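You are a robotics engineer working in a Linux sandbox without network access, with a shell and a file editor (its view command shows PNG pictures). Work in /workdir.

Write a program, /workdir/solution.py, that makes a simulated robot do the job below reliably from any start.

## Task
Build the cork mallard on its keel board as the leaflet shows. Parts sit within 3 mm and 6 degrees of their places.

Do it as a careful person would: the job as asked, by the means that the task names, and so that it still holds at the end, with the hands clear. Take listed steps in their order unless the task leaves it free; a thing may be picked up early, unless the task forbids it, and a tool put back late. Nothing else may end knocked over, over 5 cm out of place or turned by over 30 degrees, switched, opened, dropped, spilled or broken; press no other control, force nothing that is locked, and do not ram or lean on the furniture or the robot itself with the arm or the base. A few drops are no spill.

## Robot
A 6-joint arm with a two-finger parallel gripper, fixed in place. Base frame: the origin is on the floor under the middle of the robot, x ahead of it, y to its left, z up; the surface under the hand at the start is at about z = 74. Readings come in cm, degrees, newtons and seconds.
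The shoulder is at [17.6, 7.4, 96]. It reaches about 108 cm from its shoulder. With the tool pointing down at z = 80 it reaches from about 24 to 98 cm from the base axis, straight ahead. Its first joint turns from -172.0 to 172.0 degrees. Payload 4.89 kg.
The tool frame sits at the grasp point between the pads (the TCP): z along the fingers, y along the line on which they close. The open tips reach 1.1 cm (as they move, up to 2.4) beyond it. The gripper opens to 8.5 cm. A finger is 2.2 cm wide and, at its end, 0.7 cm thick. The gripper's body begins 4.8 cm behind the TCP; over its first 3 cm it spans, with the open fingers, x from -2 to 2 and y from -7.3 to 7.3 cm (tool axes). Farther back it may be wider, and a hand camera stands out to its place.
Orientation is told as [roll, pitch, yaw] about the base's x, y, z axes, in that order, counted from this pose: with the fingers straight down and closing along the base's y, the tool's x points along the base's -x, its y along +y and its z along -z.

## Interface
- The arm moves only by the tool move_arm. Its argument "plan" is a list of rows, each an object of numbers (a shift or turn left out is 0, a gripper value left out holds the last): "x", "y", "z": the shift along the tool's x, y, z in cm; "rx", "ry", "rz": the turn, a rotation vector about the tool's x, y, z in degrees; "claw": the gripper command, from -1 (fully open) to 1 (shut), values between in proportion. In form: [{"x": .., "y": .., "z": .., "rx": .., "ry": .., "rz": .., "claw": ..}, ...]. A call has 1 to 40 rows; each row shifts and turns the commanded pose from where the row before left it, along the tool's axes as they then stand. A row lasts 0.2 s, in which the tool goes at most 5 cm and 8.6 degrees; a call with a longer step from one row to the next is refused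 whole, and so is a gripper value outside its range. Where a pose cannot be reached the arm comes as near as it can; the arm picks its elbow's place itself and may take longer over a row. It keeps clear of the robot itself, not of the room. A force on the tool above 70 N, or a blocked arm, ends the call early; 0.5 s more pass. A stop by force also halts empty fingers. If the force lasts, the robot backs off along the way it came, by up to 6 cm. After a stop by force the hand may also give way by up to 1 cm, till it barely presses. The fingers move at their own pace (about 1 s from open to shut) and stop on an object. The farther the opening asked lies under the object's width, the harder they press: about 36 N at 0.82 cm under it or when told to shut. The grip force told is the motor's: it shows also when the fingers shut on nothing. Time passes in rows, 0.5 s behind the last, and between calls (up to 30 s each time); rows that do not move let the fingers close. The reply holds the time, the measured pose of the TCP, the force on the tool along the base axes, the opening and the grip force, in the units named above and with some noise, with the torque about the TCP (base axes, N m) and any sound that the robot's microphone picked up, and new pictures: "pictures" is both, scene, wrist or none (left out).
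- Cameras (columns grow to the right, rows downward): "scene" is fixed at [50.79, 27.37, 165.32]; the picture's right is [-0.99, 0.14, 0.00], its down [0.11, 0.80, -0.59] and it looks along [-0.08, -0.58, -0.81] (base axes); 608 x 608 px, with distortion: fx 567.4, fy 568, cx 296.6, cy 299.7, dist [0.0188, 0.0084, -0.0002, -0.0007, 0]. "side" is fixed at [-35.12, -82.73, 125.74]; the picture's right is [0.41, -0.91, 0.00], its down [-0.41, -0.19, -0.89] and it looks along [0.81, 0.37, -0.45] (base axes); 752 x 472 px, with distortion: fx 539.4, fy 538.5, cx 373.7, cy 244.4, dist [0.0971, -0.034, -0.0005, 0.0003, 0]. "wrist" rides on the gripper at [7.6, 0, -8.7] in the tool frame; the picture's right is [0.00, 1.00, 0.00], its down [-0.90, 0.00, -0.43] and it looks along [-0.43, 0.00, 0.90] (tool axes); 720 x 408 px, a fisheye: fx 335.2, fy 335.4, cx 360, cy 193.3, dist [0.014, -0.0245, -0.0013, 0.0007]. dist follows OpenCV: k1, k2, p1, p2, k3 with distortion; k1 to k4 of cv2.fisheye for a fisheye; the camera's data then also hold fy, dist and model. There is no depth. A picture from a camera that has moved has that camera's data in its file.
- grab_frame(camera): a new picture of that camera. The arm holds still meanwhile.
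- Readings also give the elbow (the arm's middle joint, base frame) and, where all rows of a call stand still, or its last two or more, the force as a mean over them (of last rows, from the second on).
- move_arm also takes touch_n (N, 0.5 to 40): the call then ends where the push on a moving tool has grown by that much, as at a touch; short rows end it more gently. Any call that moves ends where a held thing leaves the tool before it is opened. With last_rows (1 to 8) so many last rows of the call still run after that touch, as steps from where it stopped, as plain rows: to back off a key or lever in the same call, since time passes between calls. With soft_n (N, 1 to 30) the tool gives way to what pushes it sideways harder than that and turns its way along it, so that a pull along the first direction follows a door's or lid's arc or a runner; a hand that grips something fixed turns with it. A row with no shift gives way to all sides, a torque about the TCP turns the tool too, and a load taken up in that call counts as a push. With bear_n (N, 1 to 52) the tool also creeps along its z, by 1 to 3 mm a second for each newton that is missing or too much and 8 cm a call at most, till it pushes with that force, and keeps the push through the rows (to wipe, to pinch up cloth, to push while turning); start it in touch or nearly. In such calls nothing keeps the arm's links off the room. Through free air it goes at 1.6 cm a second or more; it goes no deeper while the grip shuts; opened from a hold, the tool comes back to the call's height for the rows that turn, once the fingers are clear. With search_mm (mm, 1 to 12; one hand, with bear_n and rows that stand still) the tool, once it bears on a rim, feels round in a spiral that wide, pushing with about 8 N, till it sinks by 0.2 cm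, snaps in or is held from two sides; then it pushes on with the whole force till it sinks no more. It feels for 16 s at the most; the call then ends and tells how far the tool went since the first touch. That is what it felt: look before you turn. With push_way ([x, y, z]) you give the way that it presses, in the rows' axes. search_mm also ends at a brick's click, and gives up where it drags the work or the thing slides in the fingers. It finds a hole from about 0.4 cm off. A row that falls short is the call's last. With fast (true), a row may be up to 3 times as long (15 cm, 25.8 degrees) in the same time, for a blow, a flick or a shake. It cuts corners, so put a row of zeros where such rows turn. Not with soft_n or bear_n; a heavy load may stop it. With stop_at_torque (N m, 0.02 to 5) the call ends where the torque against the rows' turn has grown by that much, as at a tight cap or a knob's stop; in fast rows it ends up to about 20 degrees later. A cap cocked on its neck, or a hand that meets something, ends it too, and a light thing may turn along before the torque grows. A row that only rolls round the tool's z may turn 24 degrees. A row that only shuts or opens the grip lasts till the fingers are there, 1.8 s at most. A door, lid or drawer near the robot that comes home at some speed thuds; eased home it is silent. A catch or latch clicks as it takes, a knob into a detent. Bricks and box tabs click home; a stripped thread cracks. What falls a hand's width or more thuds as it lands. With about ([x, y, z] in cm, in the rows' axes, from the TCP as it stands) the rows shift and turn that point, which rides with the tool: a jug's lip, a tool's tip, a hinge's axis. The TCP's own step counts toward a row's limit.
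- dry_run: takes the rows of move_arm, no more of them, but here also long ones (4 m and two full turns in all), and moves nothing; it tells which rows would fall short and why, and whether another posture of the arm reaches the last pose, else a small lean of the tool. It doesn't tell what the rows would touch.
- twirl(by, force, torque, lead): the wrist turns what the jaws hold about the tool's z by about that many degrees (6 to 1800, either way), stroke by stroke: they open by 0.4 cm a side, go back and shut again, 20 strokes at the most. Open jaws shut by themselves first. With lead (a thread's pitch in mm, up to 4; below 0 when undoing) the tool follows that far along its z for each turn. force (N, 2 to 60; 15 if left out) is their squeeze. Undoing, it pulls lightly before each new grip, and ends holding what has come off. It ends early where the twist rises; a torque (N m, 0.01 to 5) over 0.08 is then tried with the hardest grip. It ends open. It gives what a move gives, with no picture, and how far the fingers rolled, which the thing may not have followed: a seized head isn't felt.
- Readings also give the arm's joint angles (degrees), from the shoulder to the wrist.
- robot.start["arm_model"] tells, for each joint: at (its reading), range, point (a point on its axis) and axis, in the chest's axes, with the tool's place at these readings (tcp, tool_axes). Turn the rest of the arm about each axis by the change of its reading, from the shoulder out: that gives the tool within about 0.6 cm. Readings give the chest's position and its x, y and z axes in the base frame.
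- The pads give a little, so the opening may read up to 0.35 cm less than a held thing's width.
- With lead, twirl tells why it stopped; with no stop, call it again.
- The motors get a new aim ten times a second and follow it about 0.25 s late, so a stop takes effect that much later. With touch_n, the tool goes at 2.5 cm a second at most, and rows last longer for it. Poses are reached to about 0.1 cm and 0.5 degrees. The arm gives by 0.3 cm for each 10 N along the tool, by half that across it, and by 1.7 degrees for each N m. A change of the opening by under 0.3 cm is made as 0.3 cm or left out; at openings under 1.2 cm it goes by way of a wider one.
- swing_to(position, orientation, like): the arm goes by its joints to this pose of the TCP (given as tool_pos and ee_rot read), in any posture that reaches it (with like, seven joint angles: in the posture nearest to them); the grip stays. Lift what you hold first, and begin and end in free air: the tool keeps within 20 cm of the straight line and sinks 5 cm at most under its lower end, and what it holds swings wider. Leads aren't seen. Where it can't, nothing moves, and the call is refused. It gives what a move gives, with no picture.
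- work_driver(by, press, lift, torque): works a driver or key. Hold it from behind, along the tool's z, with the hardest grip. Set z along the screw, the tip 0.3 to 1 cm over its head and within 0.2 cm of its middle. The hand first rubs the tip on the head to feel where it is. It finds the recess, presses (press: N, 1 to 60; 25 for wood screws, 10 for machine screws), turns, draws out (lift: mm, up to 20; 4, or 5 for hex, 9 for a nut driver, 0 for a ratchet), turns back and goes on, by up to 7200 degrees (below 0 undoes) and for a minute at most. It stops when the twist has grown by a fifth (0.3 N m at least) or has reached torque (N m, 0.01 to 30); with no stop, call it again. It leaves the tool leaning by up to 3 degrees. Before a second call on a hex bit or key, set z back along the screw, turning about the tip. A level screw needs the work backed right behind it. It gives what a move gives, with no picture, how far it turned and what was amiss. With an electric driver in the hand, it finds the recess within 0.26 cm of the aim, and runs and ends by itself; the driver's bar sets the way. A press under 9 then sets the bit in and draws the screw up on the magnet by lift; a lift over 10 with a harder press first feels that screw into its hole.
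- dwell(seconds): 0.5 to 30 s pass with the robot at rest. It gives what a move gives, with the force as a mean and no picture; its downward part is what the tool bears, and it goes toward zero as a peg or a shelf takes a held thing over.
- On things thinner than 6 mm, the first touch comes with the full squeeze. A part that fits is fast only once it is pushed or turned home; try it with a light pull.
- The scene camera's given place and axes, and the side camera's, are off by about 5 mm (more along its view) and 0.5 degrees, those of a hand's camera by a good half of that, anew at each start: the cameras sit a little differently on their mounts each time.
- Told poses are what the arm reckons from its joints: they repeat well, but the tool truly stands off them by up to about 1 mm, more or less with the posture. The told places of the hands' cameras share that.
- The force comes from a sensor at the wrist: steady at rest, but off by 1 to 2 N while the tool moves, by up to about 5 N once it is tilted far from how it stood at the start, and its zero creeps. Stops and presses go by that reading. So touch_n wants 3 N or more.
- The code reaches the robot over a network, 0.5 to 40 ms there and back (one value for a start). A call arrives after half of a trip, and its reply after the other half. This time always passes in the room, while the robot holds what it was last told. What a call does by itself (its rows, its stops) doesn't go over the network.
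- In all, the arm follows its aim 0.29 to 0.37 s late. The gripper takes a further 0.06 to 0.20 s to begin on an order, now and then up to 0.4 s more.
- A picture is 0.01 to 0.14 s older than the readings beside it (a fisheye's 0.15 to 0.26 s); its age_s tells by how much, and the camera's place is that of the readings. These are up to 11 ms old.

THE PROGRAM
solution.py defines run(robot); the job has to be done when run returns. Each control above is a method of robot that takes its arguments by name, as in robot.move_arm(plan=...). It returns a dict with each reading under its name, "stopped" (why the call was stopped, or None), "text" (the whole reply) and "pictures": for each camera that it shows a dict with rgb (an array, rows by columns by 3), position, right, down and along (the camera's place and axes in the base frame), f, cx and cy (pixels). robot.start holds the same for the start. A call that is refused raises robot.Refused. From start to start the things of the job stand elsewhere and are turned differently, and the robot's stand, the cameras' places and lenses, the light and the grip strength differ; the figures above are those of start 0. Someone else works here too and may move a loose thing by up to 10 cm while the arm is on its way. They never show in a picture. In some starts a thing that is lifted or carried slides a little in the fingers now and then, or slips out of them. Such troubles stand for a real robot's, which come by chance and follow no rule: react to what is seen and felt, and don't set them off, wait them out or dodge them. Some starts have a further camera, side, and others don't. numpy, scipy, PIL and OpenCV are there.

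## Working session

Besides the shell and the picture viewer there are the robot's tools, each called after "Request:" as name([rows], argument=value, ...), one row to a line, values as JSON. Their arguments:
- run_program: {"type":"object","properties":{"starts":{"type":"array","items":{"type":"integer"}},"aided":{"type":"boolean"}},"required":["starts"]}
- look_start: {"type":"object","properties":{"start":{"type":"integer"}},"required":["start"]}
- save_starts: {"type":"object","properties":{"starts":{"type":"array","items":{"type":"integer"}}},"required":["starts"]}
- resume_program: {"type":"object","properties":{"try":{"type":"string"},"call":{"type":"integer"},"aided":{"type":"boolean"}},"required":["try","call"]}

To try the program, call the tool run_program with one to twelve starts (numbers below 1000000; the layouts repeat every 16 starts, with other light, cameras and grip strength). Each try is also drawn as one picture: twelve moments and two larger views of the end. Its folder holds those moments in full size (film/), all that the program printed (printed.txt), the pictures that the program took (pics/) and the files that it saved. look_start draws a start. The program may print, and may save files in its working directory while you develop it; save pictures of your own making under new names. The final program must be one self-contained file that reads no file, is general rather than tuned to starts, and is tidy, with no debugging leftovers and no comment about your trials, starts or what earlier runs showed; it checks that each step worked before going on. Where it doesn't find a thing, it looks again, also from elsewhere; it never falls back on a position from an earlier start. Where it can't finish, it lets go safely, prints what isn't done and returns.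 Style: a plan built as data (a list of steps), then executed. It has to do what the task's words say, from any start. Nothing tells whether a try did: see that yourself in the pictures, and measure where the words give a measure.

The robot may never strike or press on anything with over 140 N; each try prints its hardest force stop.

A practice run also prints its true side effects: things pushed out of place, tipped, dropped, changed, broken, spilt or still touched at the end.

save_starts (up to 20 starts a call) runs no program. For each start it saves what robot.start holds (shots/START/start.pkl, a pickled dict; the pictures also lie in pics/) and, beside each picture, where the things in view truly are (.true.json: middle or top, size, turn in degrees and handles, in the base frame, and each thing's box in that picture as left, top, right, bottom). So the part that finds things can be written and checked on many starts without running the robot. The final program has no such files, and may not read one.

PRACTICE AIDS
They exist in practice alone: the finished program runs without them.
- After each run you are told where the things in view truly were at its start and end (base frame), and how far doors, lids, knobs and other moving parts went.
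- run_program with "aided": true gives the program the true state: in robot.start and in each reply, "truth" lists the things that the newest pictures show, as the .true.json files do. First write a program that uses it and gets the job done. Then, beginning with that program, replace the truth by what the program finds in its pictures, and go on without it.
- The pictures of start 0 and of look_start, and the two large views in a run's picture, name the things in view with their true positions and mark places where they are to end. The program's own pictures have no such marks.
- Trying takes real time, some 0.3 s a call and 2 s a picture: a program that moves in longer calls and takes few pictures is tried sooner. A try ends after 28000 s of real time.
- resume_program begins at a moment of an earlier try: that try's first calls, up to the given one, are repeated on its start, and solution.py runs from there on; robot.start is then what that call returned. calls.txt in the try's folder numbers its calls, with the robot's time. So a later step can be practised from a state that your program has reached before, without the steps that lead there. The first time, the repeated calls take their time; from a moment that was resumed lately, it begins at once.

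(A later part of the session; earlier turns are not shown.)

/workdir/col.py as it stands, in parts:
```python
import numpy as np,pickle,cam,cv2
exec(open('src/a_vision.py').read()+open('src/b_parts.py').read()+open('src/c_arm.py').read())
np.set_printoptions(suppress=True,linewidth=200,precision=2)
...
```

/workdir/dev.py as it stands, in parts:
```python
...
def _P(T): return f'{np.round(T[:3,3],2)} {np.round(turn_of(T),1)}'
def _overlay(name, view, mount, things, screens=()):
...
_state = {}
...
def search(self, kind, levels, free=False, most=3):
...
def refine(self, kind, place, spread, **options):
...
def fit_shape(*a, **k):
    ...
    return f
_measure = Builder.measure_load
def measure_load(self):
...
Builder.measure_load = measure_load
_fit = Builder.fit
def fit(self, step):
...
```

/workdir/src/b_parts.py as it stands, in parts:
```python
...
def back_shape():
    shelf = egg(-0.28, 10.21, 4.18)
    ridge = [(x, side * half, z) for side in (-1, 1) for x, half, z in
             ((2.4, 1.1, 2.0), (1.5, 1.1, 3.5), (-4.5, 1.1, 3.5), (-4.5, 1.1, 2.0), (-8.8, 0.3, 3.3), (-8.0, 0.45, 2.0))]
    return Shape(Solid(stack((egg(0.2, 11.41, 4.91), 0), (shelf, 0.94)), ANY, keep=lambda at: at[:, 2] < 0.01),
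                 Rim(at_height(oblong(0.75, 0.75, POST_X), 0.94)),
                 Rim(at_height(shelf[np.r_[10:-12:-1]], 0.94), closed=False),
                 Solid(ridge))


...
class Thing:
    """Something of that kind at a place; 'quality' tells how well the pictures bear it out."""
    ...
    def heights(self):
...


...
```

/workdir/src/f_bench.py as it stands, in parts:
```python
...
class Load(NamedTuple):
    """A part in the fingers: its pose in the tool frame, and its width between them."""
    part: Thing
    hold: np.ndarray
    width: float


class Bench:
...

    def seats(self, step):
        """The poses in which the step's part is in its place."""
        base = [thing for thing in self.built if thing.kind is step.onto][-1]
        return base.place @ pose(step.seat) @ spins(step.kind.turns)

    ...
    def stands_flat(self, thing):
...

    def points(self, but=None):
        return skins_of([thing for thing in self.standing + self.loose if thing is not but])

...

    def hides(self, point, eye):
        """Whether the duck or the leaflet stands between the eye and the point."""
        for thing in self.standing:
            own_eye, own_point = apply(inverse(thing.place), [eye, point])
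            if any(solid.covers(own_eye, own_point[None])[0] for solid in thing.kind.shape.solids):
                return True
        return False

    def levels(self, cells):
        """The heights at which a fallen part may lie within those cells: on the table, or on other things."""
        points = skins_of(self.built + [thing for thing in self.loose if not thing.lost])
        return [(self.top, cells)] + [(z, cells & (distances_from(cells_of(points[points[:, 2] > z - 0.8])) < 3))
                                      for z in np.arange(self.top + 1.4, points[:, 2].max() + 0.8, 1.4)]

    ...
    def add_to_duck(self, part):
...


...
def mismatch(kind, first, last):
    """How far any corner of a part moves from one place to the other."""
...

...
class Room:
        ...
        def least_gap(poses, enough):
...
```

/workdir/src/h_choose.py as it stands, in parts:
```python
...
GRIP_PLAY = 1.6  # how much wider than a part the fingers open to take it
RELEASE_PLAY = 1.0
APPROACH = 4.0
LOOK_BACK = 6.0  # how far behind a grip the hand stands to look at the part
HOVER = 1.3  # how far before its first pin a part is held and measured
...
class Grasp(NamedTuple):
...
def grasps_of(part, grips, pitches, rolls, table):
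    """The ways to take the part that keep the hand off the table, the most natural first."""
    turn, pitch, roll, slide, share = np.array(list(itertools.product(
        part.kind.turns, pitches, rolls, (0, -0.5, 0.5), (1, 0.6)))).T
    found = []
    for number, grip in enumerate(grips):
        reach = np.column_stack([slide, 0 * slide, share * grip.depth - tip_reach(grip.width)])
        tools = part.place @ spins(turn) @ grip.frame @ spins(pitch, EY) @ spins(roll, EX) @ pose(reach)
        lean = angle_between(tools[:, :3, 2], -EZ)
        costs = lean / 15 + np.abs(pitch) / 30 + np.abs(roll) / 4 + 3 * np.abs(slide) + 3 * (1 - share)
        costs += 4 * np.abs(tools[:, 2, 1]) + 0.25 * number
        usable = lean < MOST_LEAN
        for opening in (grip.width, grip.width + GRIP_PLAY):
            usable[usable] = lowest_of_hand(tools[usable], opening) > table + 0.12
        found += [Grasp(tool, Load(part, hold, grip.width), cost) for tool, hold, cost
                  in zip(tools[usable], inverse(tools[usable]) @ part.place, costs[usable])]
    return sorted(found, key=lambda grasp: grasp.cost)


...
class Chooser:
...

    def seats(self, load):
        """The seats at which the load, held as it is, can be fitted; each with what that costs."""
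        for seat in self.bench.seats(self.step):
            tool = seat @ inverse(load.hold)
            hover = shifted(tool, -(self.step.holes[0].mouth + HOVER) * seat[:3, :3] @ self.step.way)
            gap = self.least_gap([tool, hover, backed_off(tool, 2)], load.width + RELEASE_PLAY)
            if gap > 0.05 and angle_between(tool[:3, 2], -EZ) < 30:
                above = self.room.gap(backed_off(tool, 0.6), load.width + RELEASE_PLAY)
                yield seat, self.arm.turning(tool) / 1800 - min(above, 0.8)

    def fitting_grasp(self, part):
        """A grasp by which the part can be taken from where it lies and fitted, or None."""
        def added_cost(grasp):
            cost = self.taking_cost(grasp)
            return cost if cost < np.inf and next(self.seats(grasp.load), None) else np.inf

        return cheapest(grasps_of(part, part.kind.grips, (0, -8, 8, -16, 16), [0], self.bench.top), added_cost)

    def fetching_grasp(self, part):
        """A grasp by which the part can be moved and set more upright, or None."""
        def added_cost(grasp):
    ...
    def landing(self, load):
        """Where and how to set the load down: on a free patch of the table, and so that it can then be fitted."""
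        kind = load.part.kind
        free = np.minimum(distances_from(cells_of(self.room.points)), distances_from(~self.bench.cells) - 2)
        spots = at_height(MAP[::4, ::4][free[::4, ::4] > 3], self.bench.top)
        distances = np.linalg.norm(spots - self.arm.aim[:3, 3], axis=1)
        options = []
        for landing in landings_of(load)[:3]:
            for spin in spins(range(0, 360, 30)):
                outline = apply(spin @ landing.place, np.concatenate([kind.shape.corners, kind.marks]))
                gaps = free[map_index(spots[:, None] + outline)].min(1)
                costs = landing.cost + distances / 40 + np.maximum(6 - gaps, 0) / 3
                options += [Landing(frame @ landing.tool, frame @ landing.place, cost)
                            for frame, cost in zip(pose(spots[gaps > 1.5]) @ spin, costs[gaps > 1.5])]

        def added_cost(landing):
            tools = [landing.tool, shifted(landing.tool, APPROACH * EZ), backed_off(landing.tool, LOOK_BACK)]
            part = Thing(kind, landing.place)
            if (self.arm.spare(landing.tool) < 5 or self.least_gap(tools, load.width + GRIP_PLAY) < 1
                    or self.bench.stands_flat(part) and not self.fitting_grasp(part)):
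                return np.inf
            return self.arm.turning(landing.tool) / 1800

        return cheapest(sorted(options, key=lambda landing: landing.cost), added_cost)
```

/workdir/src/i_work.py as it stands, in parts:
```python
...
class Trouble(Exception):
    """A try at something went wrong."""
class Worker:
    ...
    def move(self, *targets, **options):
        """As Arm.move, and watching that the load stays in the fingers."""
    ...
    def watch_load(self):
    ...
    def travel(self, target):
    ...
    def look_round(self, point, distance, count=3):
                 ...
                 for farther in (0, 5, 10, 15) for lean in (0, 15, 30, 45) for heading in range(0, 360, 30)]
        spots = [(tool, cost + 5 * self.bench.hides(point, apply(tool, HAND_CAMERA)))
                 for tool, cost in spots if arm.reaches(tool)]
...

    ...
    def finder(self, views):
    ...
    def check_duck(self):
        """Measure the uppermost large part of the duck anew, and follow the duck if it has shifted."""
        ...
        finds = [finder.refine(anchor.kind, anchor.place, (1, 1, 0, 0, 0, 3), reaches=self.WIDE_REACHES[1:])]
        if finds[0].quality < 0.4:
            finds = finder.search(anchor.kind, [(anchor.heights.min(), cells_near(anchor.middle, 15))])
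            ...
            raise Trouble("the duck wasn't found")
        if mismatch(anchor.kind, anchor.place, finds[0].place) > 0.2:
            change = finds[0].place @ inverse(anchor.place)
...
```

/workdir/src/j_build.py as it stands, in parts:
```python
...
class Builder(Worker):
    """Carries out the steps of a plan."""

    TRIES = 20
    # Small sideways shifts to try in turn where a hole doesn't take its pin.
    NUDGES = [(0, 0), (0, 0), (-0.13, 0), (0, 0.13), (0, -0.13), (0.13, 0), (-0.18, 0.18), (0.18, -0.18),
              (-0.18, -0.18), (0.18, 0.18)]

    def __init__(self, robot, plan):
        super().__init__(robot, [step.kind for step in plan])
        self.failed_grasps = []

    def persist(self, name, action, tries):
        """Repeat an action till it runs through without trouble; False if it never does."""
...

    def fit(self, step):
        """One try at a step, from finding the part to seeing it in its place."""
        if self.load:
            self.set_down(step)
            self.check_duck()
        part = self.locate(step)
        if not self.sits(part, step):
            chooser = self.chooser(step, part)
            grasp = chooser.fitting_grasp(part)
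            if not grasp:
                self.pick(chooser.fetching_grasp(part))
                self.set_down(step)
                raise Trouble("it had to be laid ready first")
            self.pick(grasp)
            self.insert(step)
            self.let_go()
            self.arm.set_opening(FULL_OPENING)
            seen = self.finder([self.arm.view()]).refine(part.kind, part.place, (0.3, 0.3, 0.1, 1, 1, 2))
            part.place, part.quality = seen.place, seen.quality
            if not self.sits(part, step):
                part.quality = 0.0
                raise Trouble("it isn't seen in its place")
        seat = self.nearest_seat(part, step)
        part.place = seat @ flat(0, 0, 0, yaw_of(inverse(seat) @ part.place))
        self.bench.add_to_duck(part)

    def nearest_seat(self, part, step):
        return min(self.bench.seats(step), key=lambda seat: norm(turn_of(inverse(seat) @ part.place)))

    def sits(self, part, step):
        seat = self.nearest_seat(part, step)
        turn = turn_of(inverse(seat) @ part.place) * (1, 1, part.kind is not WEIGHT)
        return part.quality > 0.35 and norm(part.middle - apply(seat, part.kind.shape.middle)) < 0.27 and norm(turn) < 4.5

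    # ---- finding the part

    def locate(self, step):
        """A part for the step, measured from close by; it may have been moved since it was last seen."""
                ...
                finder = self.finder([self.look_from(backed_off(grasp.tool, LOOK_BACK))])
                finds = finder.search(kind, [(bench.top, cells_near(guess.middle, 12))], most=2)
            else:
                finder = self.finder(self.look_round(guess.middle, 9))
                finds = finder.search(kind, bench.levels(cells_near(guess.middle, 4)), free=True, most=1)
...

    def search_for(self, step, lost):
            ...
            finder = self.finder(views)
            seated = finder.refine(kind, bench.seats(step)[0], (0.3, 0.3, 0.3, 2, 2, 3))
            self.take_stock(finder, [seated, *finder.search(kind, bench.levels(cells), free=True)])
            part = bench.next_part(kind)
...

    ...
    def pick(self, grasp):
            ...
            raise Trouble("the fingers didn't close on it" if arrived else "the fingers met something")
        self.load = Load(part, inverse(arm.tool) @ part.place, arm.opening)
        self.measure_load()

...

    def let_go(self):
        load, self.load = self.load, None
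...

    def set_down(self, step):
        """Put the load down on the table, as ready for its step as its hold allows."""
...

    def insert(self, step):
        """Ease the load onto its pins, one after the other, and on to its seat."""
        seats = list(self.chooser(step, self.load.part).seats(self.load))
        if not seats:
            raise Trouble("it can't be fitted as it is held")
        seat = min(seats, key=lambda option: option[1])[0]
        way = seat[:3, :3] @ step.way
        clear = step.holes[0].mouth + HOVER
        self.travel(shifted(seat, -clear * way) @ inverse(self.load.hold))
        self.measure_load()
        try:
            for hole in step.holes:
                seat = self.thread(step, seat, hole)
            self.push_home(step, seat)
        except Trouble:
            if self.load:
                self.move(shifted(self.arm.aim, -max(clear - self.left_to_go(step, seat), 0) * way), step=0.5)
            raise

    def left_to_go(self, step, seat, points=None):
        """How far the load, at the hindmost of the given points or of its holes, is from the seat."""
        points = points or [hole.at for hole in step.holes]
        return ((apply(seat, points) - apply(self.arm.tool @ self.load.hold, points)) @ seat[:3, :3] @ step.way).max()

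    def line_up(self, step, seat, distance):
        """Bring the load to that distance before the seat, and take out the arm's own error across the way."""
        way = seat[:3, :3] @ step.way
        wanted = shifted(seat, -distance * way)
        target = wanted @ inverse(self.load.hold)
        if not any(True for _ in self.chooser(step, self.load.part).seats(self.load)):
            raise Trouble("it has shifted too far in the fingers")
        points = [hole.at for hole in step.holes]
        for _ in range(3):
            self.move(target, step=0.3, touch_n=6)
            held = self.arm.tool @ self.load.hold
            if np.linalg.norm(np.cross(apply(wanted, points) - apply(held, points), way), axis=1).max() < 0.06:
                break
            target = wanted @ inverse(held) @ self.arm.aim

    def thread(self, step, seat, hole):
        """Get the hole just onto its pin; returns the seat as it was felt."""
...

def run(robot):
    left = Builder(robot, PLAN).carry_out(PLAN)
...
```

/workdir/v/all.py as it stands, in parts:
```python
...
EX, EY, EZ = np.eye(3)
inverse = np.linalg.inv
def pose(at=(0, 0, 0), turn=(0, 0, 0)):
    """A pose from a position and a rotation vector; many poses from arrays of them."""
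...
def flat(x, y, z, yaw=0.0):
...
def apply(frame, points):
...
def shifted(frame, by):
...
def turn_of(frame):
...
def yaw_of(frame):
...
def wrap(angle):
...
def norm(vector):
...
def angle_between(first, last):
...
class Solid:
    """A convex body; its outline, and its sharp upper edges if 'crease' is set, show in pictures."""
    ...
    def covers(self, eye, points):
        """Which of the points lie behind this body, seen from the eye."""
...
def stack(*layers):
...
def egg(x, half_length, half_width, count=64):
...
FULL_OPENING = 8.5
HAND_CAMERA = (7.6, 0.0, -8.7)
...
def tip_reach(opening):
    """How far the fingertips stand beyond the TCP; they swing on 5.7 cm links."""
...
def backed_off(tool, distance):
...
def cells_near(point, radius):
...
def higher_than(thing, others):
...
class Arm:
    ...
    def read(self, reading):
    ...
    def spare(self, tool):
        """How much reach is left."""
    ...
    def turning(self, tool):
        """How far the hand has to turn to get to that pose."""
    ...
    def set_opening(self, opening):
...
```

View /workdir/v/m.png

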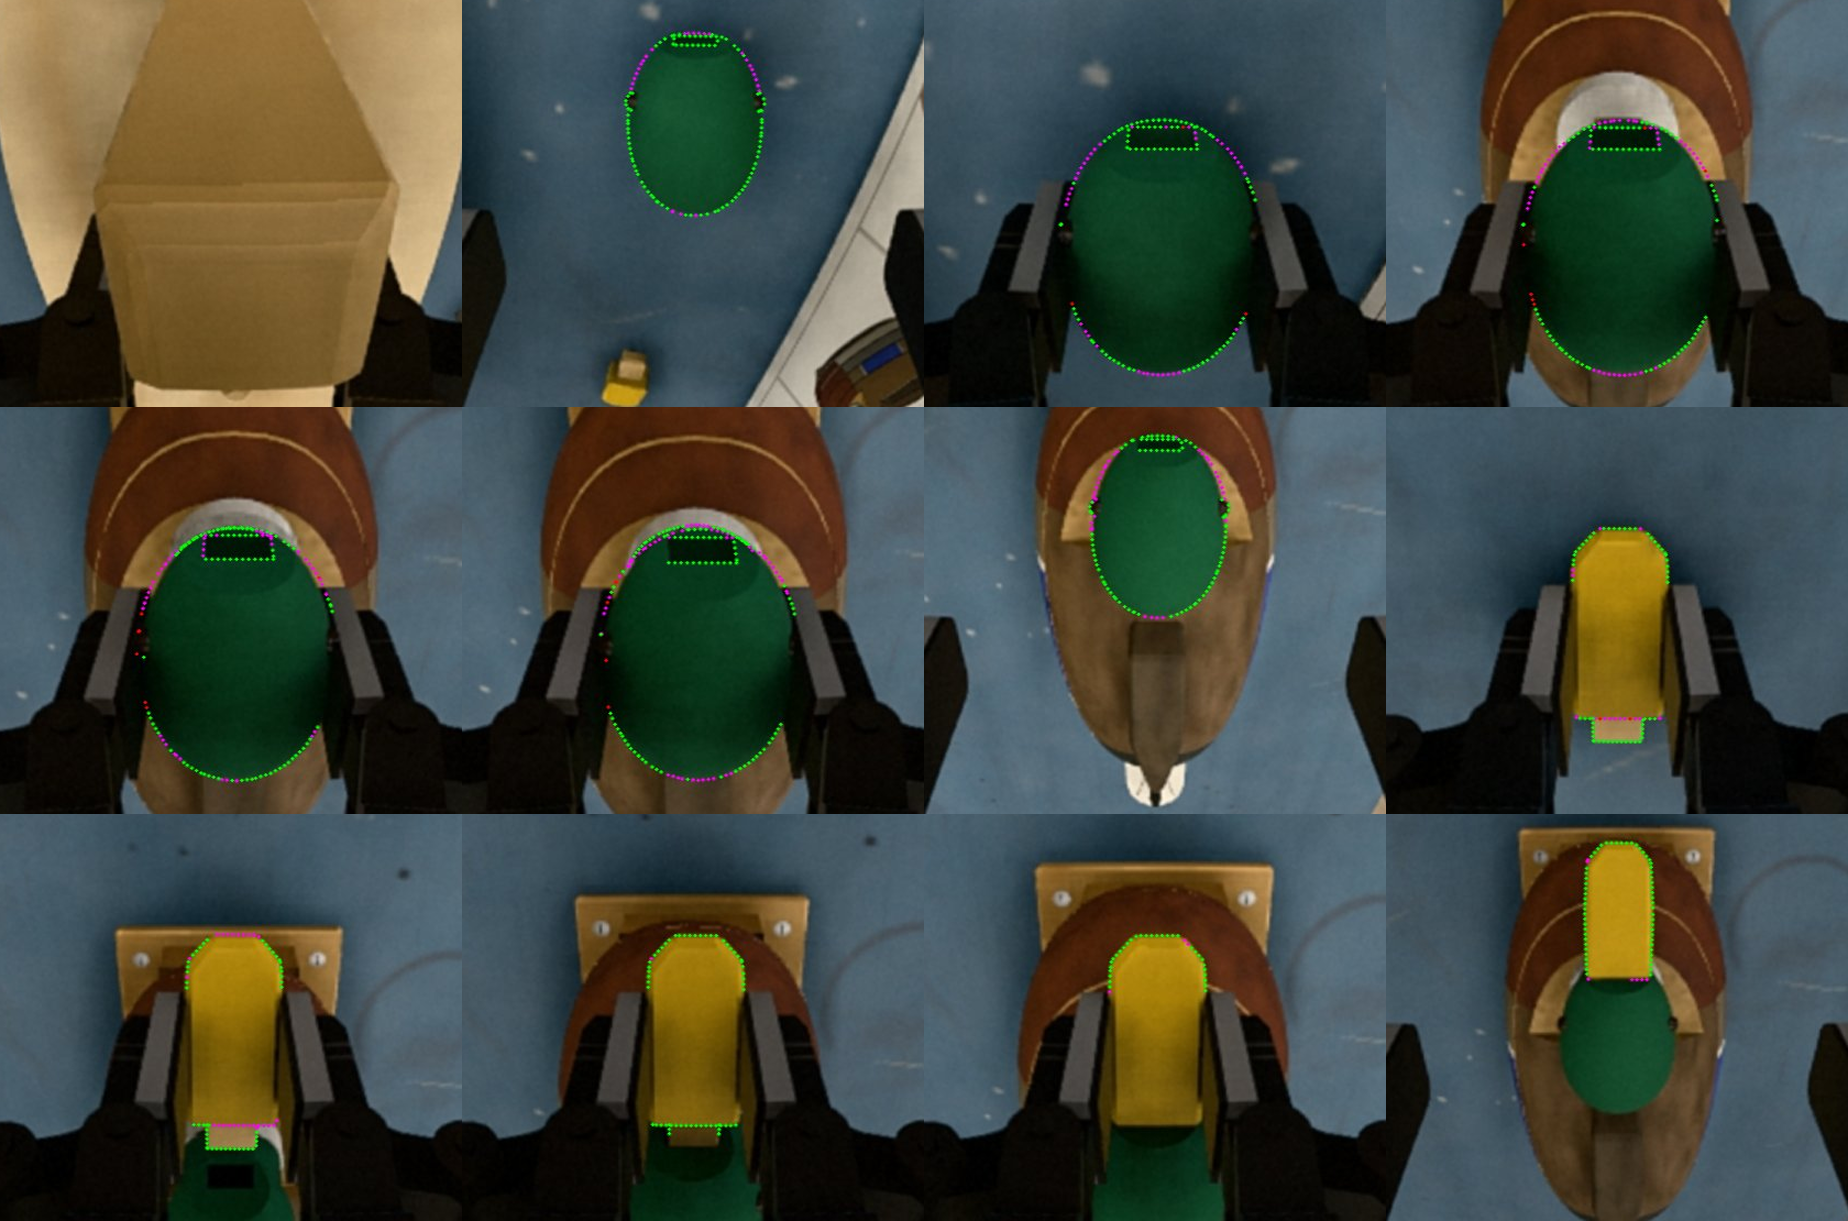

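```bash
cd /workdir && cat > ed.py <<'EOF'
def sub(path, old, new, count=1):
    path='/workdir/src/'+path
    s=open(path).read()
    assert old in s,(path,old)
    open(path,'w').write(s.replace(old,new,count))
def between(path, first, last, new):
    path='/workdir/src/'+path
    s=open(path).read()
    a=s.index(first); b=s.index(last,a) if last else len(s)
    open(path,'w').write(s[:a]+new+s[b:])
EOF
python - <<'EOF'
from ed import *
sub('b_parts.py','''                 Solid(ridge))''','''                 Solid(stack((shelf[11:-11], 0.94), (egg(-1.6, 7.0, 2.6)[5:-5], 1.9))), Solid(ridge))''')
sub('f_bench.py','''    """A part in the fingers: its pose in the tool frame, and its width between them."""
    part: Thing
    hold: np.ndarray
    width: float
''','''    """A part in the fingers."""
    part: Thing
    hold: np.ndarray  # its pose in the tool frame
    width: float
    depth: float  # how far the fingertips reach past the line on which it may swing
    bias: np.ndarray = np.eye(4)  # how far off a picture puts it
''')
between('f_bench.py','    def hides(','    def levels(','''    def hidden(self, points, eye):
        """The share of the points that the duck or the leaflet hides from the eye."""
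        return np.any([solid.covers(apply(inverse(thing.place), eye), apply(inverse(thing.place), points))
                       for thing in self.standing for solid in thing.kind.shape.solids], 0).mean()

''')
sub('i_work.py','self.bench.hides(point, apply(tool, HAND_CAMERA))','self.bench.hidden([point], apply(tool, HAND_CAMERA))')
sub('h_choose.py','''        found += [Grasp(tool, Load(part, hold, grip.width), cost) for tool, hold, cost
                  in zip(tools[usable], inverse(tools[usable]) @ part.place, costs[usable])]''','''        found += [Grasp(tool, Load(part, inverse(tool) @ part.place, grip.width, depth), cost)
                  for tool, depth, cost in zip(tools[usable], share[usable] * grip.depth, costs[usable])]''')
between('h_choose.py','    def seats(self','    def fitting_grasp','''    def seats(self, load):
        """The seats at which the load, held as it is, can be fitted."""
        for seat in self.bench.seats(self.step):
            tool = seat @ inverse(load.hold)
            hover = shifted(tool, -(self.step.holes[0].mouth + HOVER) * seat[:3, :3] @ self.step.way)
            if (angle_between(tool[:3, 2], -EZ) < 30
                    and self.least_gap([tool, hover, backed_off(tool, 2)], load.width + RELEASE_PLAY) > 0.05):
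                yield seat

    def best_seat(self, load):
        """The seat at which the fingers close across the duck and the camera sees the load best, or None."""
        def cost(seat):
            tool = seat @ inverse(load.hold)
            hidden = self.bench.hidden(apply(seat, load.part.kind.marks), apply(tool, HAND_CAMERA))
            return abs(tool[:3, 1] @ self.bench.built[0].place[:3, 0]) + 3 * hidden + self.arm.turning(tool) / 1800

        return min(self.seats(load), key=cost, default=None)

''')
sub('h_choose.py','''            return cost if cost < np.inf and next(self.seats(grasp.load), None) else np.inf''','''            return cost if cost < np.inf and self.can_fit(grasp.load) else np.inf''')
sub('h_choose.py','''    def best_seat(''','''    def can_fit(self, load):
        return any(True for _ in self.seats(load))

    def best_seat(''')
sub('h_choose.py','''                costs = landing.cost + distances / 40 + np.maximum(6 - gaps, 0) / 3
''','''                turning = abs(wrap(yaw_of(spin @ landing.tool) - yaw_of(self.arm.aim)))
                costs = landing.cost + distances / 40 + np.maximum(6 - gaps, 0) / 3 + turning / 900
''')
between('h_choose.py','        def added_cost(landing):',None,'''        def suits(landing):
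            tools = [landing.tool, shifted(landing.tool, APPROACH * EZ), backed_off(landing.tool, LOOK_BACK)]
            part = Thing(kind, landing.place)
            return (self.arm.spare(landing.tool) > 5 and self.least_gap(tools, load.width + GRIP_PLAY) > 1
                    and (not self.bench.stands_flat(part) or self.fitting_grasp(part)))

        return next(filter(suits, sorted(options, key=lambda landing: landing.cost)), None)
''')
between('i_work.py','        if finds[0].quality < 0.4:','        if mismatch(','''        if finds[0].quality < 0.35:
            finds = finder.search(anchor.kind, [(anchor.heights.min(), cells_near(anchor.middle, 15))])
        if not finds or finds[0].quality < 0.35:
            raise Trouble("the duck isn't as it was left")
''')
between('j_build.py','    def fit(self, step):','    def nearest_seat','''    def fit(self, step):
        """One try at a step, from finding the part to seeing it in its place."""
        if self.load:
            self.set_down(step)
        if self.duck_in_doubt:
            self.check_duck()
            self.duck_in_doubt = False
        part = self.locate(step)
        if not self.sits(part, step):
            chooser = self.chooser(step, part)
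            grasp = chooser.fitting_grasp(part)
            if not grasp:
                self.pick(chooser.fetching_grasp(part))
                self.set_down(step)
                raise Trouble("it had to be laid ready first")
            self.pick(grasp)
            self.insert(step)
            self.let_go()
            self.arm.set_opening(FULL_OPENING)
            seen = self.seek_at_seat(self.finder([self.arm.view()]), part.kind, self.nearest_seat(part, step))
            if not self.sits(seen, step):
                part.quality = 0.0
                raise Trouble("it isn't seen in its place")
            part.place = seen.place
        seat = self.nearest_seat(part, step)
        part.place = seat @ flat(0, 0, 0, yaw_of(inverse(seat) @ part.place))
        self.bench.add_to_duck(part)

    def seek_at_seat(self, finder, kind, seat):
        """The part as it shows at its seat: lying level there, unless the pictures clearly tell otherwise."""
        level = finder.refine(kind, seat, (0.15, 0.15, 0, 0, 0, 2))
        free = finder.refine(kind, level.place, (0.3, 0.3, 0.3, 2, 2, 3))
        return level if level.quality > 0.75 * free.quality else free

''')
sub('j_build.py','''        self.failed_grasps = []
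''','''        self.failed_grasps = []
        self.duck_in_doubt = False
''')
sub('j_build.py','''        return part.quality > 0.35 and norm(part.middle - apply(seat, part.kind.shape.middle)) < 0.27 and norm(turn) < 4.5''',
'''        return part.quality > 0.35 and norm(part.middle - apply(seat, part.kind.shape.middle)) < 0.28 and norm(turn) < 5''')
sub('j_build.py','''                finds = finder.search(kind, [(bench.top, cells_near(guess.middle, 12))], most=2)
''','''                finds = finder.search(kind, [(bench.top, cells_near(guess.middle, 12))], most=2)
                finds.append(finder.refine(kind, bench.set_flat(guess), (1, 1, 0, 0, 0, 8)))
''')
sub('f_bench.py','''    def points(self''','''    def set_flat(self, thing):
        """The thing's place, were it standing exactly upright on the table."""
        return flat(*thing.place[:2, 3], self.top - thing.kind.shape.low[2], yaw_of(thing.place))

    def points(self''')
sub('j_build.py','''            seated = finder.refine(kind, bench.seats(step)[0], (0.3, 0.3, 0.3, 2, 2, 3))
''','''            seated = self.seek_at_seat(finder, kind, bench.seats(step)[0])
''')
between('j_build.py','        self.load = Load(part, inverse','    def let_go','''        self.load = grasp.load._replace(hold=inverse(arm.tool) @ part.place, width=arm.opening)
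        self.gauge_load()

    def load_view(self):
        view = self.arm.view()
        self.watch_load()
        return view

    def fit_load(self, view, spread, slide=(0, 0, 0), swing=0.0, **options):
        """Fit the load to the view, beginning with that slide and swing from where it is thought to be."""
        load = self.load
        pivot = view.tool @ pose((0, 0, tip_reach(load.width) - load.depth))
        start = Thing(load.part.kind, pivot @ pose(slide, swing * EY) @ inverse(pivot) @ view.tool @ load.hold)
        screens = higher_than(start, self.bench.built)
        return fit_shape(start.kind.shape, start.place, [view], self.mount, spread, pivot, screens, **options)

    def gauge_load(self):
        """Measure the load as it was gripped. If it stands on the table its tilt is known, and that shows by how
        much later pictures of it will be off."""
        part, view = self.load.part, self.load_view()
        if self.bench.stands_flat(part):
            fit = fit_shape(part.kind.shape, part.place, [view], self.mount, (0.2, 0.2, 0, 0, 0, 3), pose(view.tool[:3, 3]))
            if fit.score > 0.5:
                self.load = self.load._replace(hold=inverse(view.tool) @ fit.place)
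                self.load = self.load._replace(bias=inverse(fit.place) @ self.fit_load(view, self.SLIDING).place)
                return
        self.measure_load(view, (0.3, 0.3, 0.3, 4, 4, 4))

    def measure_load(self, view=None, spread=SLIDING):
        """See whether and how the load has slid in the fingers."""
        view = view or self.load_view()
        unmoved = self.fit_load(view, 0.2 * np.array(self.SLIDING))
        fit = self.fit_load(view, spread)
        if fit.score < 0.6:
            others = [self.fit_load(view, spread, (x, 0, z), swing) for x, z in ((0, 0), (0, 0.4), (-0.4, 0), (0.4, 0))
                      for swing in (0, -5, 5, -11, 11)]
            fit = max([fit] + [other for other in others if other.score > fit.score + 0.08], key=lambda one: one.score)
        if fit.score < 0.35:
            raise Trouble("it can't be made out in the fingers")
        self.load = self.load._replace(hold=inverse(view.tool) @ fit.place @ inverse(self.load.bias))

''')
sub('j_build.py','''        unmoved = self.fit_load(view, 0.2 * np.array(self.SLIDING))
''','')
sub('j_build.py','''    TRIES = 20
''','''    TRIES = 20
    SLIDING = (0.05, 0.03, 0.12, 0.5, 1.5, 0.5)  # how freely a part shifts and turns in the fingers, in the tool's axes
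''')
between('j_build.py','    def insert(self','def run(robot)','''    def insert(self, step):
        """Ease the load onto its pins, one after the other, and on to its seat."""
        seat = self.nearest_seat(Thing(step.kind, self.held), step)
        first = step.holes[0]
        if not self.is_threaded(step, seat, first):
            seat = self.chooser(step, self.load.part).best_seat(self.load)
            if seat is None:
                raise Trouble("it can't be fitted as it is held")
            self.travel(seat @ pose(-(first.mouth + HOVER) * step.way) @ inverse(self.load.hold))
            self.measure_load()
        try:
            for hole in step.holes:
                if not self.is_threaded(step, seat, hole):
                    seat = self.thread(step, seat, hole)
            self.push_home(step, seat)
        except Trouble:
            if self.load:
                self.duck_in_doubt = True
                self.advance(step, seat, first.at, first.mouth + HOVER, step=0.5)
            raise

    @property
    def held(self):
        return self.arm.tool @ self.load.hold

    def offset(self, step, seat, point):
        """How far that point of the load is from where it belongs: along its way, and across it."""
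        miss = point - apply(inverse(seat) @ self.held, point)
        return miss @ step.way, norm(np.cross(miss, step.way))

    def is_threaded(self, step, seat, hole):
        along, across = self.offset(step, seat, hole.at)
        return -0.6 < along < hole.mouth - 0.3 and across < 0.5

    def advance(self, job, seat, point, distance, **options):
        """Move along the way till that point is so far from its seat; False if it touched something."""
        way = seat[:3, :3] @ job.way
        return self.move(shifted(self.arm.aim, (self.offset(job, seat, point)[0] - distance) * way), **options)

    def line_up(self, step, seat, point):
        """Turn and shift the load across its way till it is in line with the seat; that point keeps its distance."""
        if not self.chooser(step, self.load.part).can_fit(self.load):
            raise Trouble("it has slid too far in the fingers")
        wanted = seat @ pose(-self.offset(step, seat, point)[0] * step.way)
        for _ in range(3):
            if (max(self.offset(step, seat, hole.at)[1] for hole in step.holes) < 0.06
                    and norm(turn_of(inverse(seat) @ self.held)) < 1):
                break
            self.move(wanted @ inverse(self.held) @ self.arm.aim, step=0.3, touch_n=6)

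    def thread(self, step, seat, hole):
        """Get the hole just onto its pin; returns the seat as it was felt."""
        for nudge in self.NUDGES:
            tried = seat @ pose(nudge[0] * np.cross(step.way, EY) + nudge[1] * EY)
            self.advance(step, tried, hole.at, hole.mouth + 0.5, step=0.3, touch_n=6)
            self.line_up(step, tried, hole.at)
            self.advance(step, tried, hole.at, hole.mouth - 0.55, step=0.15, touch_n=5)
            self.measure_load()
            if self.is_threaded(step, tried, hole):
                return tried
        raise Trouble("it doesn't go onto its pin")

    def push_home(self, step, seat):
        """Push the threaded load on till it is felt to rest; it may hang on its pins at first."""
        point = np.mean([hole.at for hole in step.holes], 0)
        for _ in range(3):
            self.advance(step, seat, point, 0.35, step=0.3, touch_n=6)
            if self.advance(step, seat, point, -0.5, step=0.1, touch_n=4):
                raise Trouble("its seat isn't felt")
            self.measure_load()
            left = self.offset(step, seat, point)[0]
            if left < 0.22:
                return
            self.advance(step, seat, point, left + 0.2, step=0.3)
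            self.line_up(step, seat, point)


''')
EOF
python - <<'EOF'
s=open('/workdir/dev.py').read()
a=s.index('_measure = Builder.measure_load');b=s.index('_fit = Builder.fit')
s=s[:a]+'''def _held_log(name):
    inner = getattr(Builder, name)
    def outer(self, *a):
        before = self.load.hold; _state['scores'] = []
        try: inner(self, *a)
        finally:
            if self.load and _state['scores']:
                held = Thing(self.load.part.kind, self.held @ self.load.bias)
                n = _overlay(held.kind.name + ' held', _state['view'], self.mount, [held], higher_than(held, self.bench.built))
                seat = self.nearest_seat(held, _state['step']); sc = _state['scores']
                piv = pose((0, 0, tip_reach(self.load.width) - self.load.depth))
                print(f"    {name[:5]} s{sc[0]:.2f}/{max(sc):.2f} change {_P(inverse(piv) @ self.load.hold @ inverse(before) @ piv)}",
                      'seat ' + _P(inverse(seat) @ self.held) if norm(held.middle - seat[:3, 3]) < 14 and name[0] == 'm' else 'bias ' + _P(self.load.bias), f'o{n}')
    setattr(Builder, name, outer)
_held_log('measure_load'); _held_log('gauge_load')
'''+s[b:]
open('/workdir/dev.py','w').write(s)
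EOF
./mk.sh dev.py
cat > rep.py <<'EOF'
"""Summary of runs: troubles, and the end state from the saved result lines."""
import sys,glob,re
for d in sorted(glob.glob(f'/workdir/runs/{sys.argv[1]}_start*'),key=lambda d:int(d.split('start')[1])):
    L=open(d+'/printed.txt').read().split('\n')
    tr=[l for l in L if l and not l.startswith((' ','==','KEEL')) and not l.endswith('in its place') or "isn't seen" in l]
    n=sum(l.startswith('    measu') for l in L)
    print(d.split('/')[-1],f'measures {n} free {sum("free=True" in l for l in L)}',[l for l in L if l.startswith('KEEL')],'|',' | '.join(tr)[:1500])
EOF
```

```text
1918 solution.py
```

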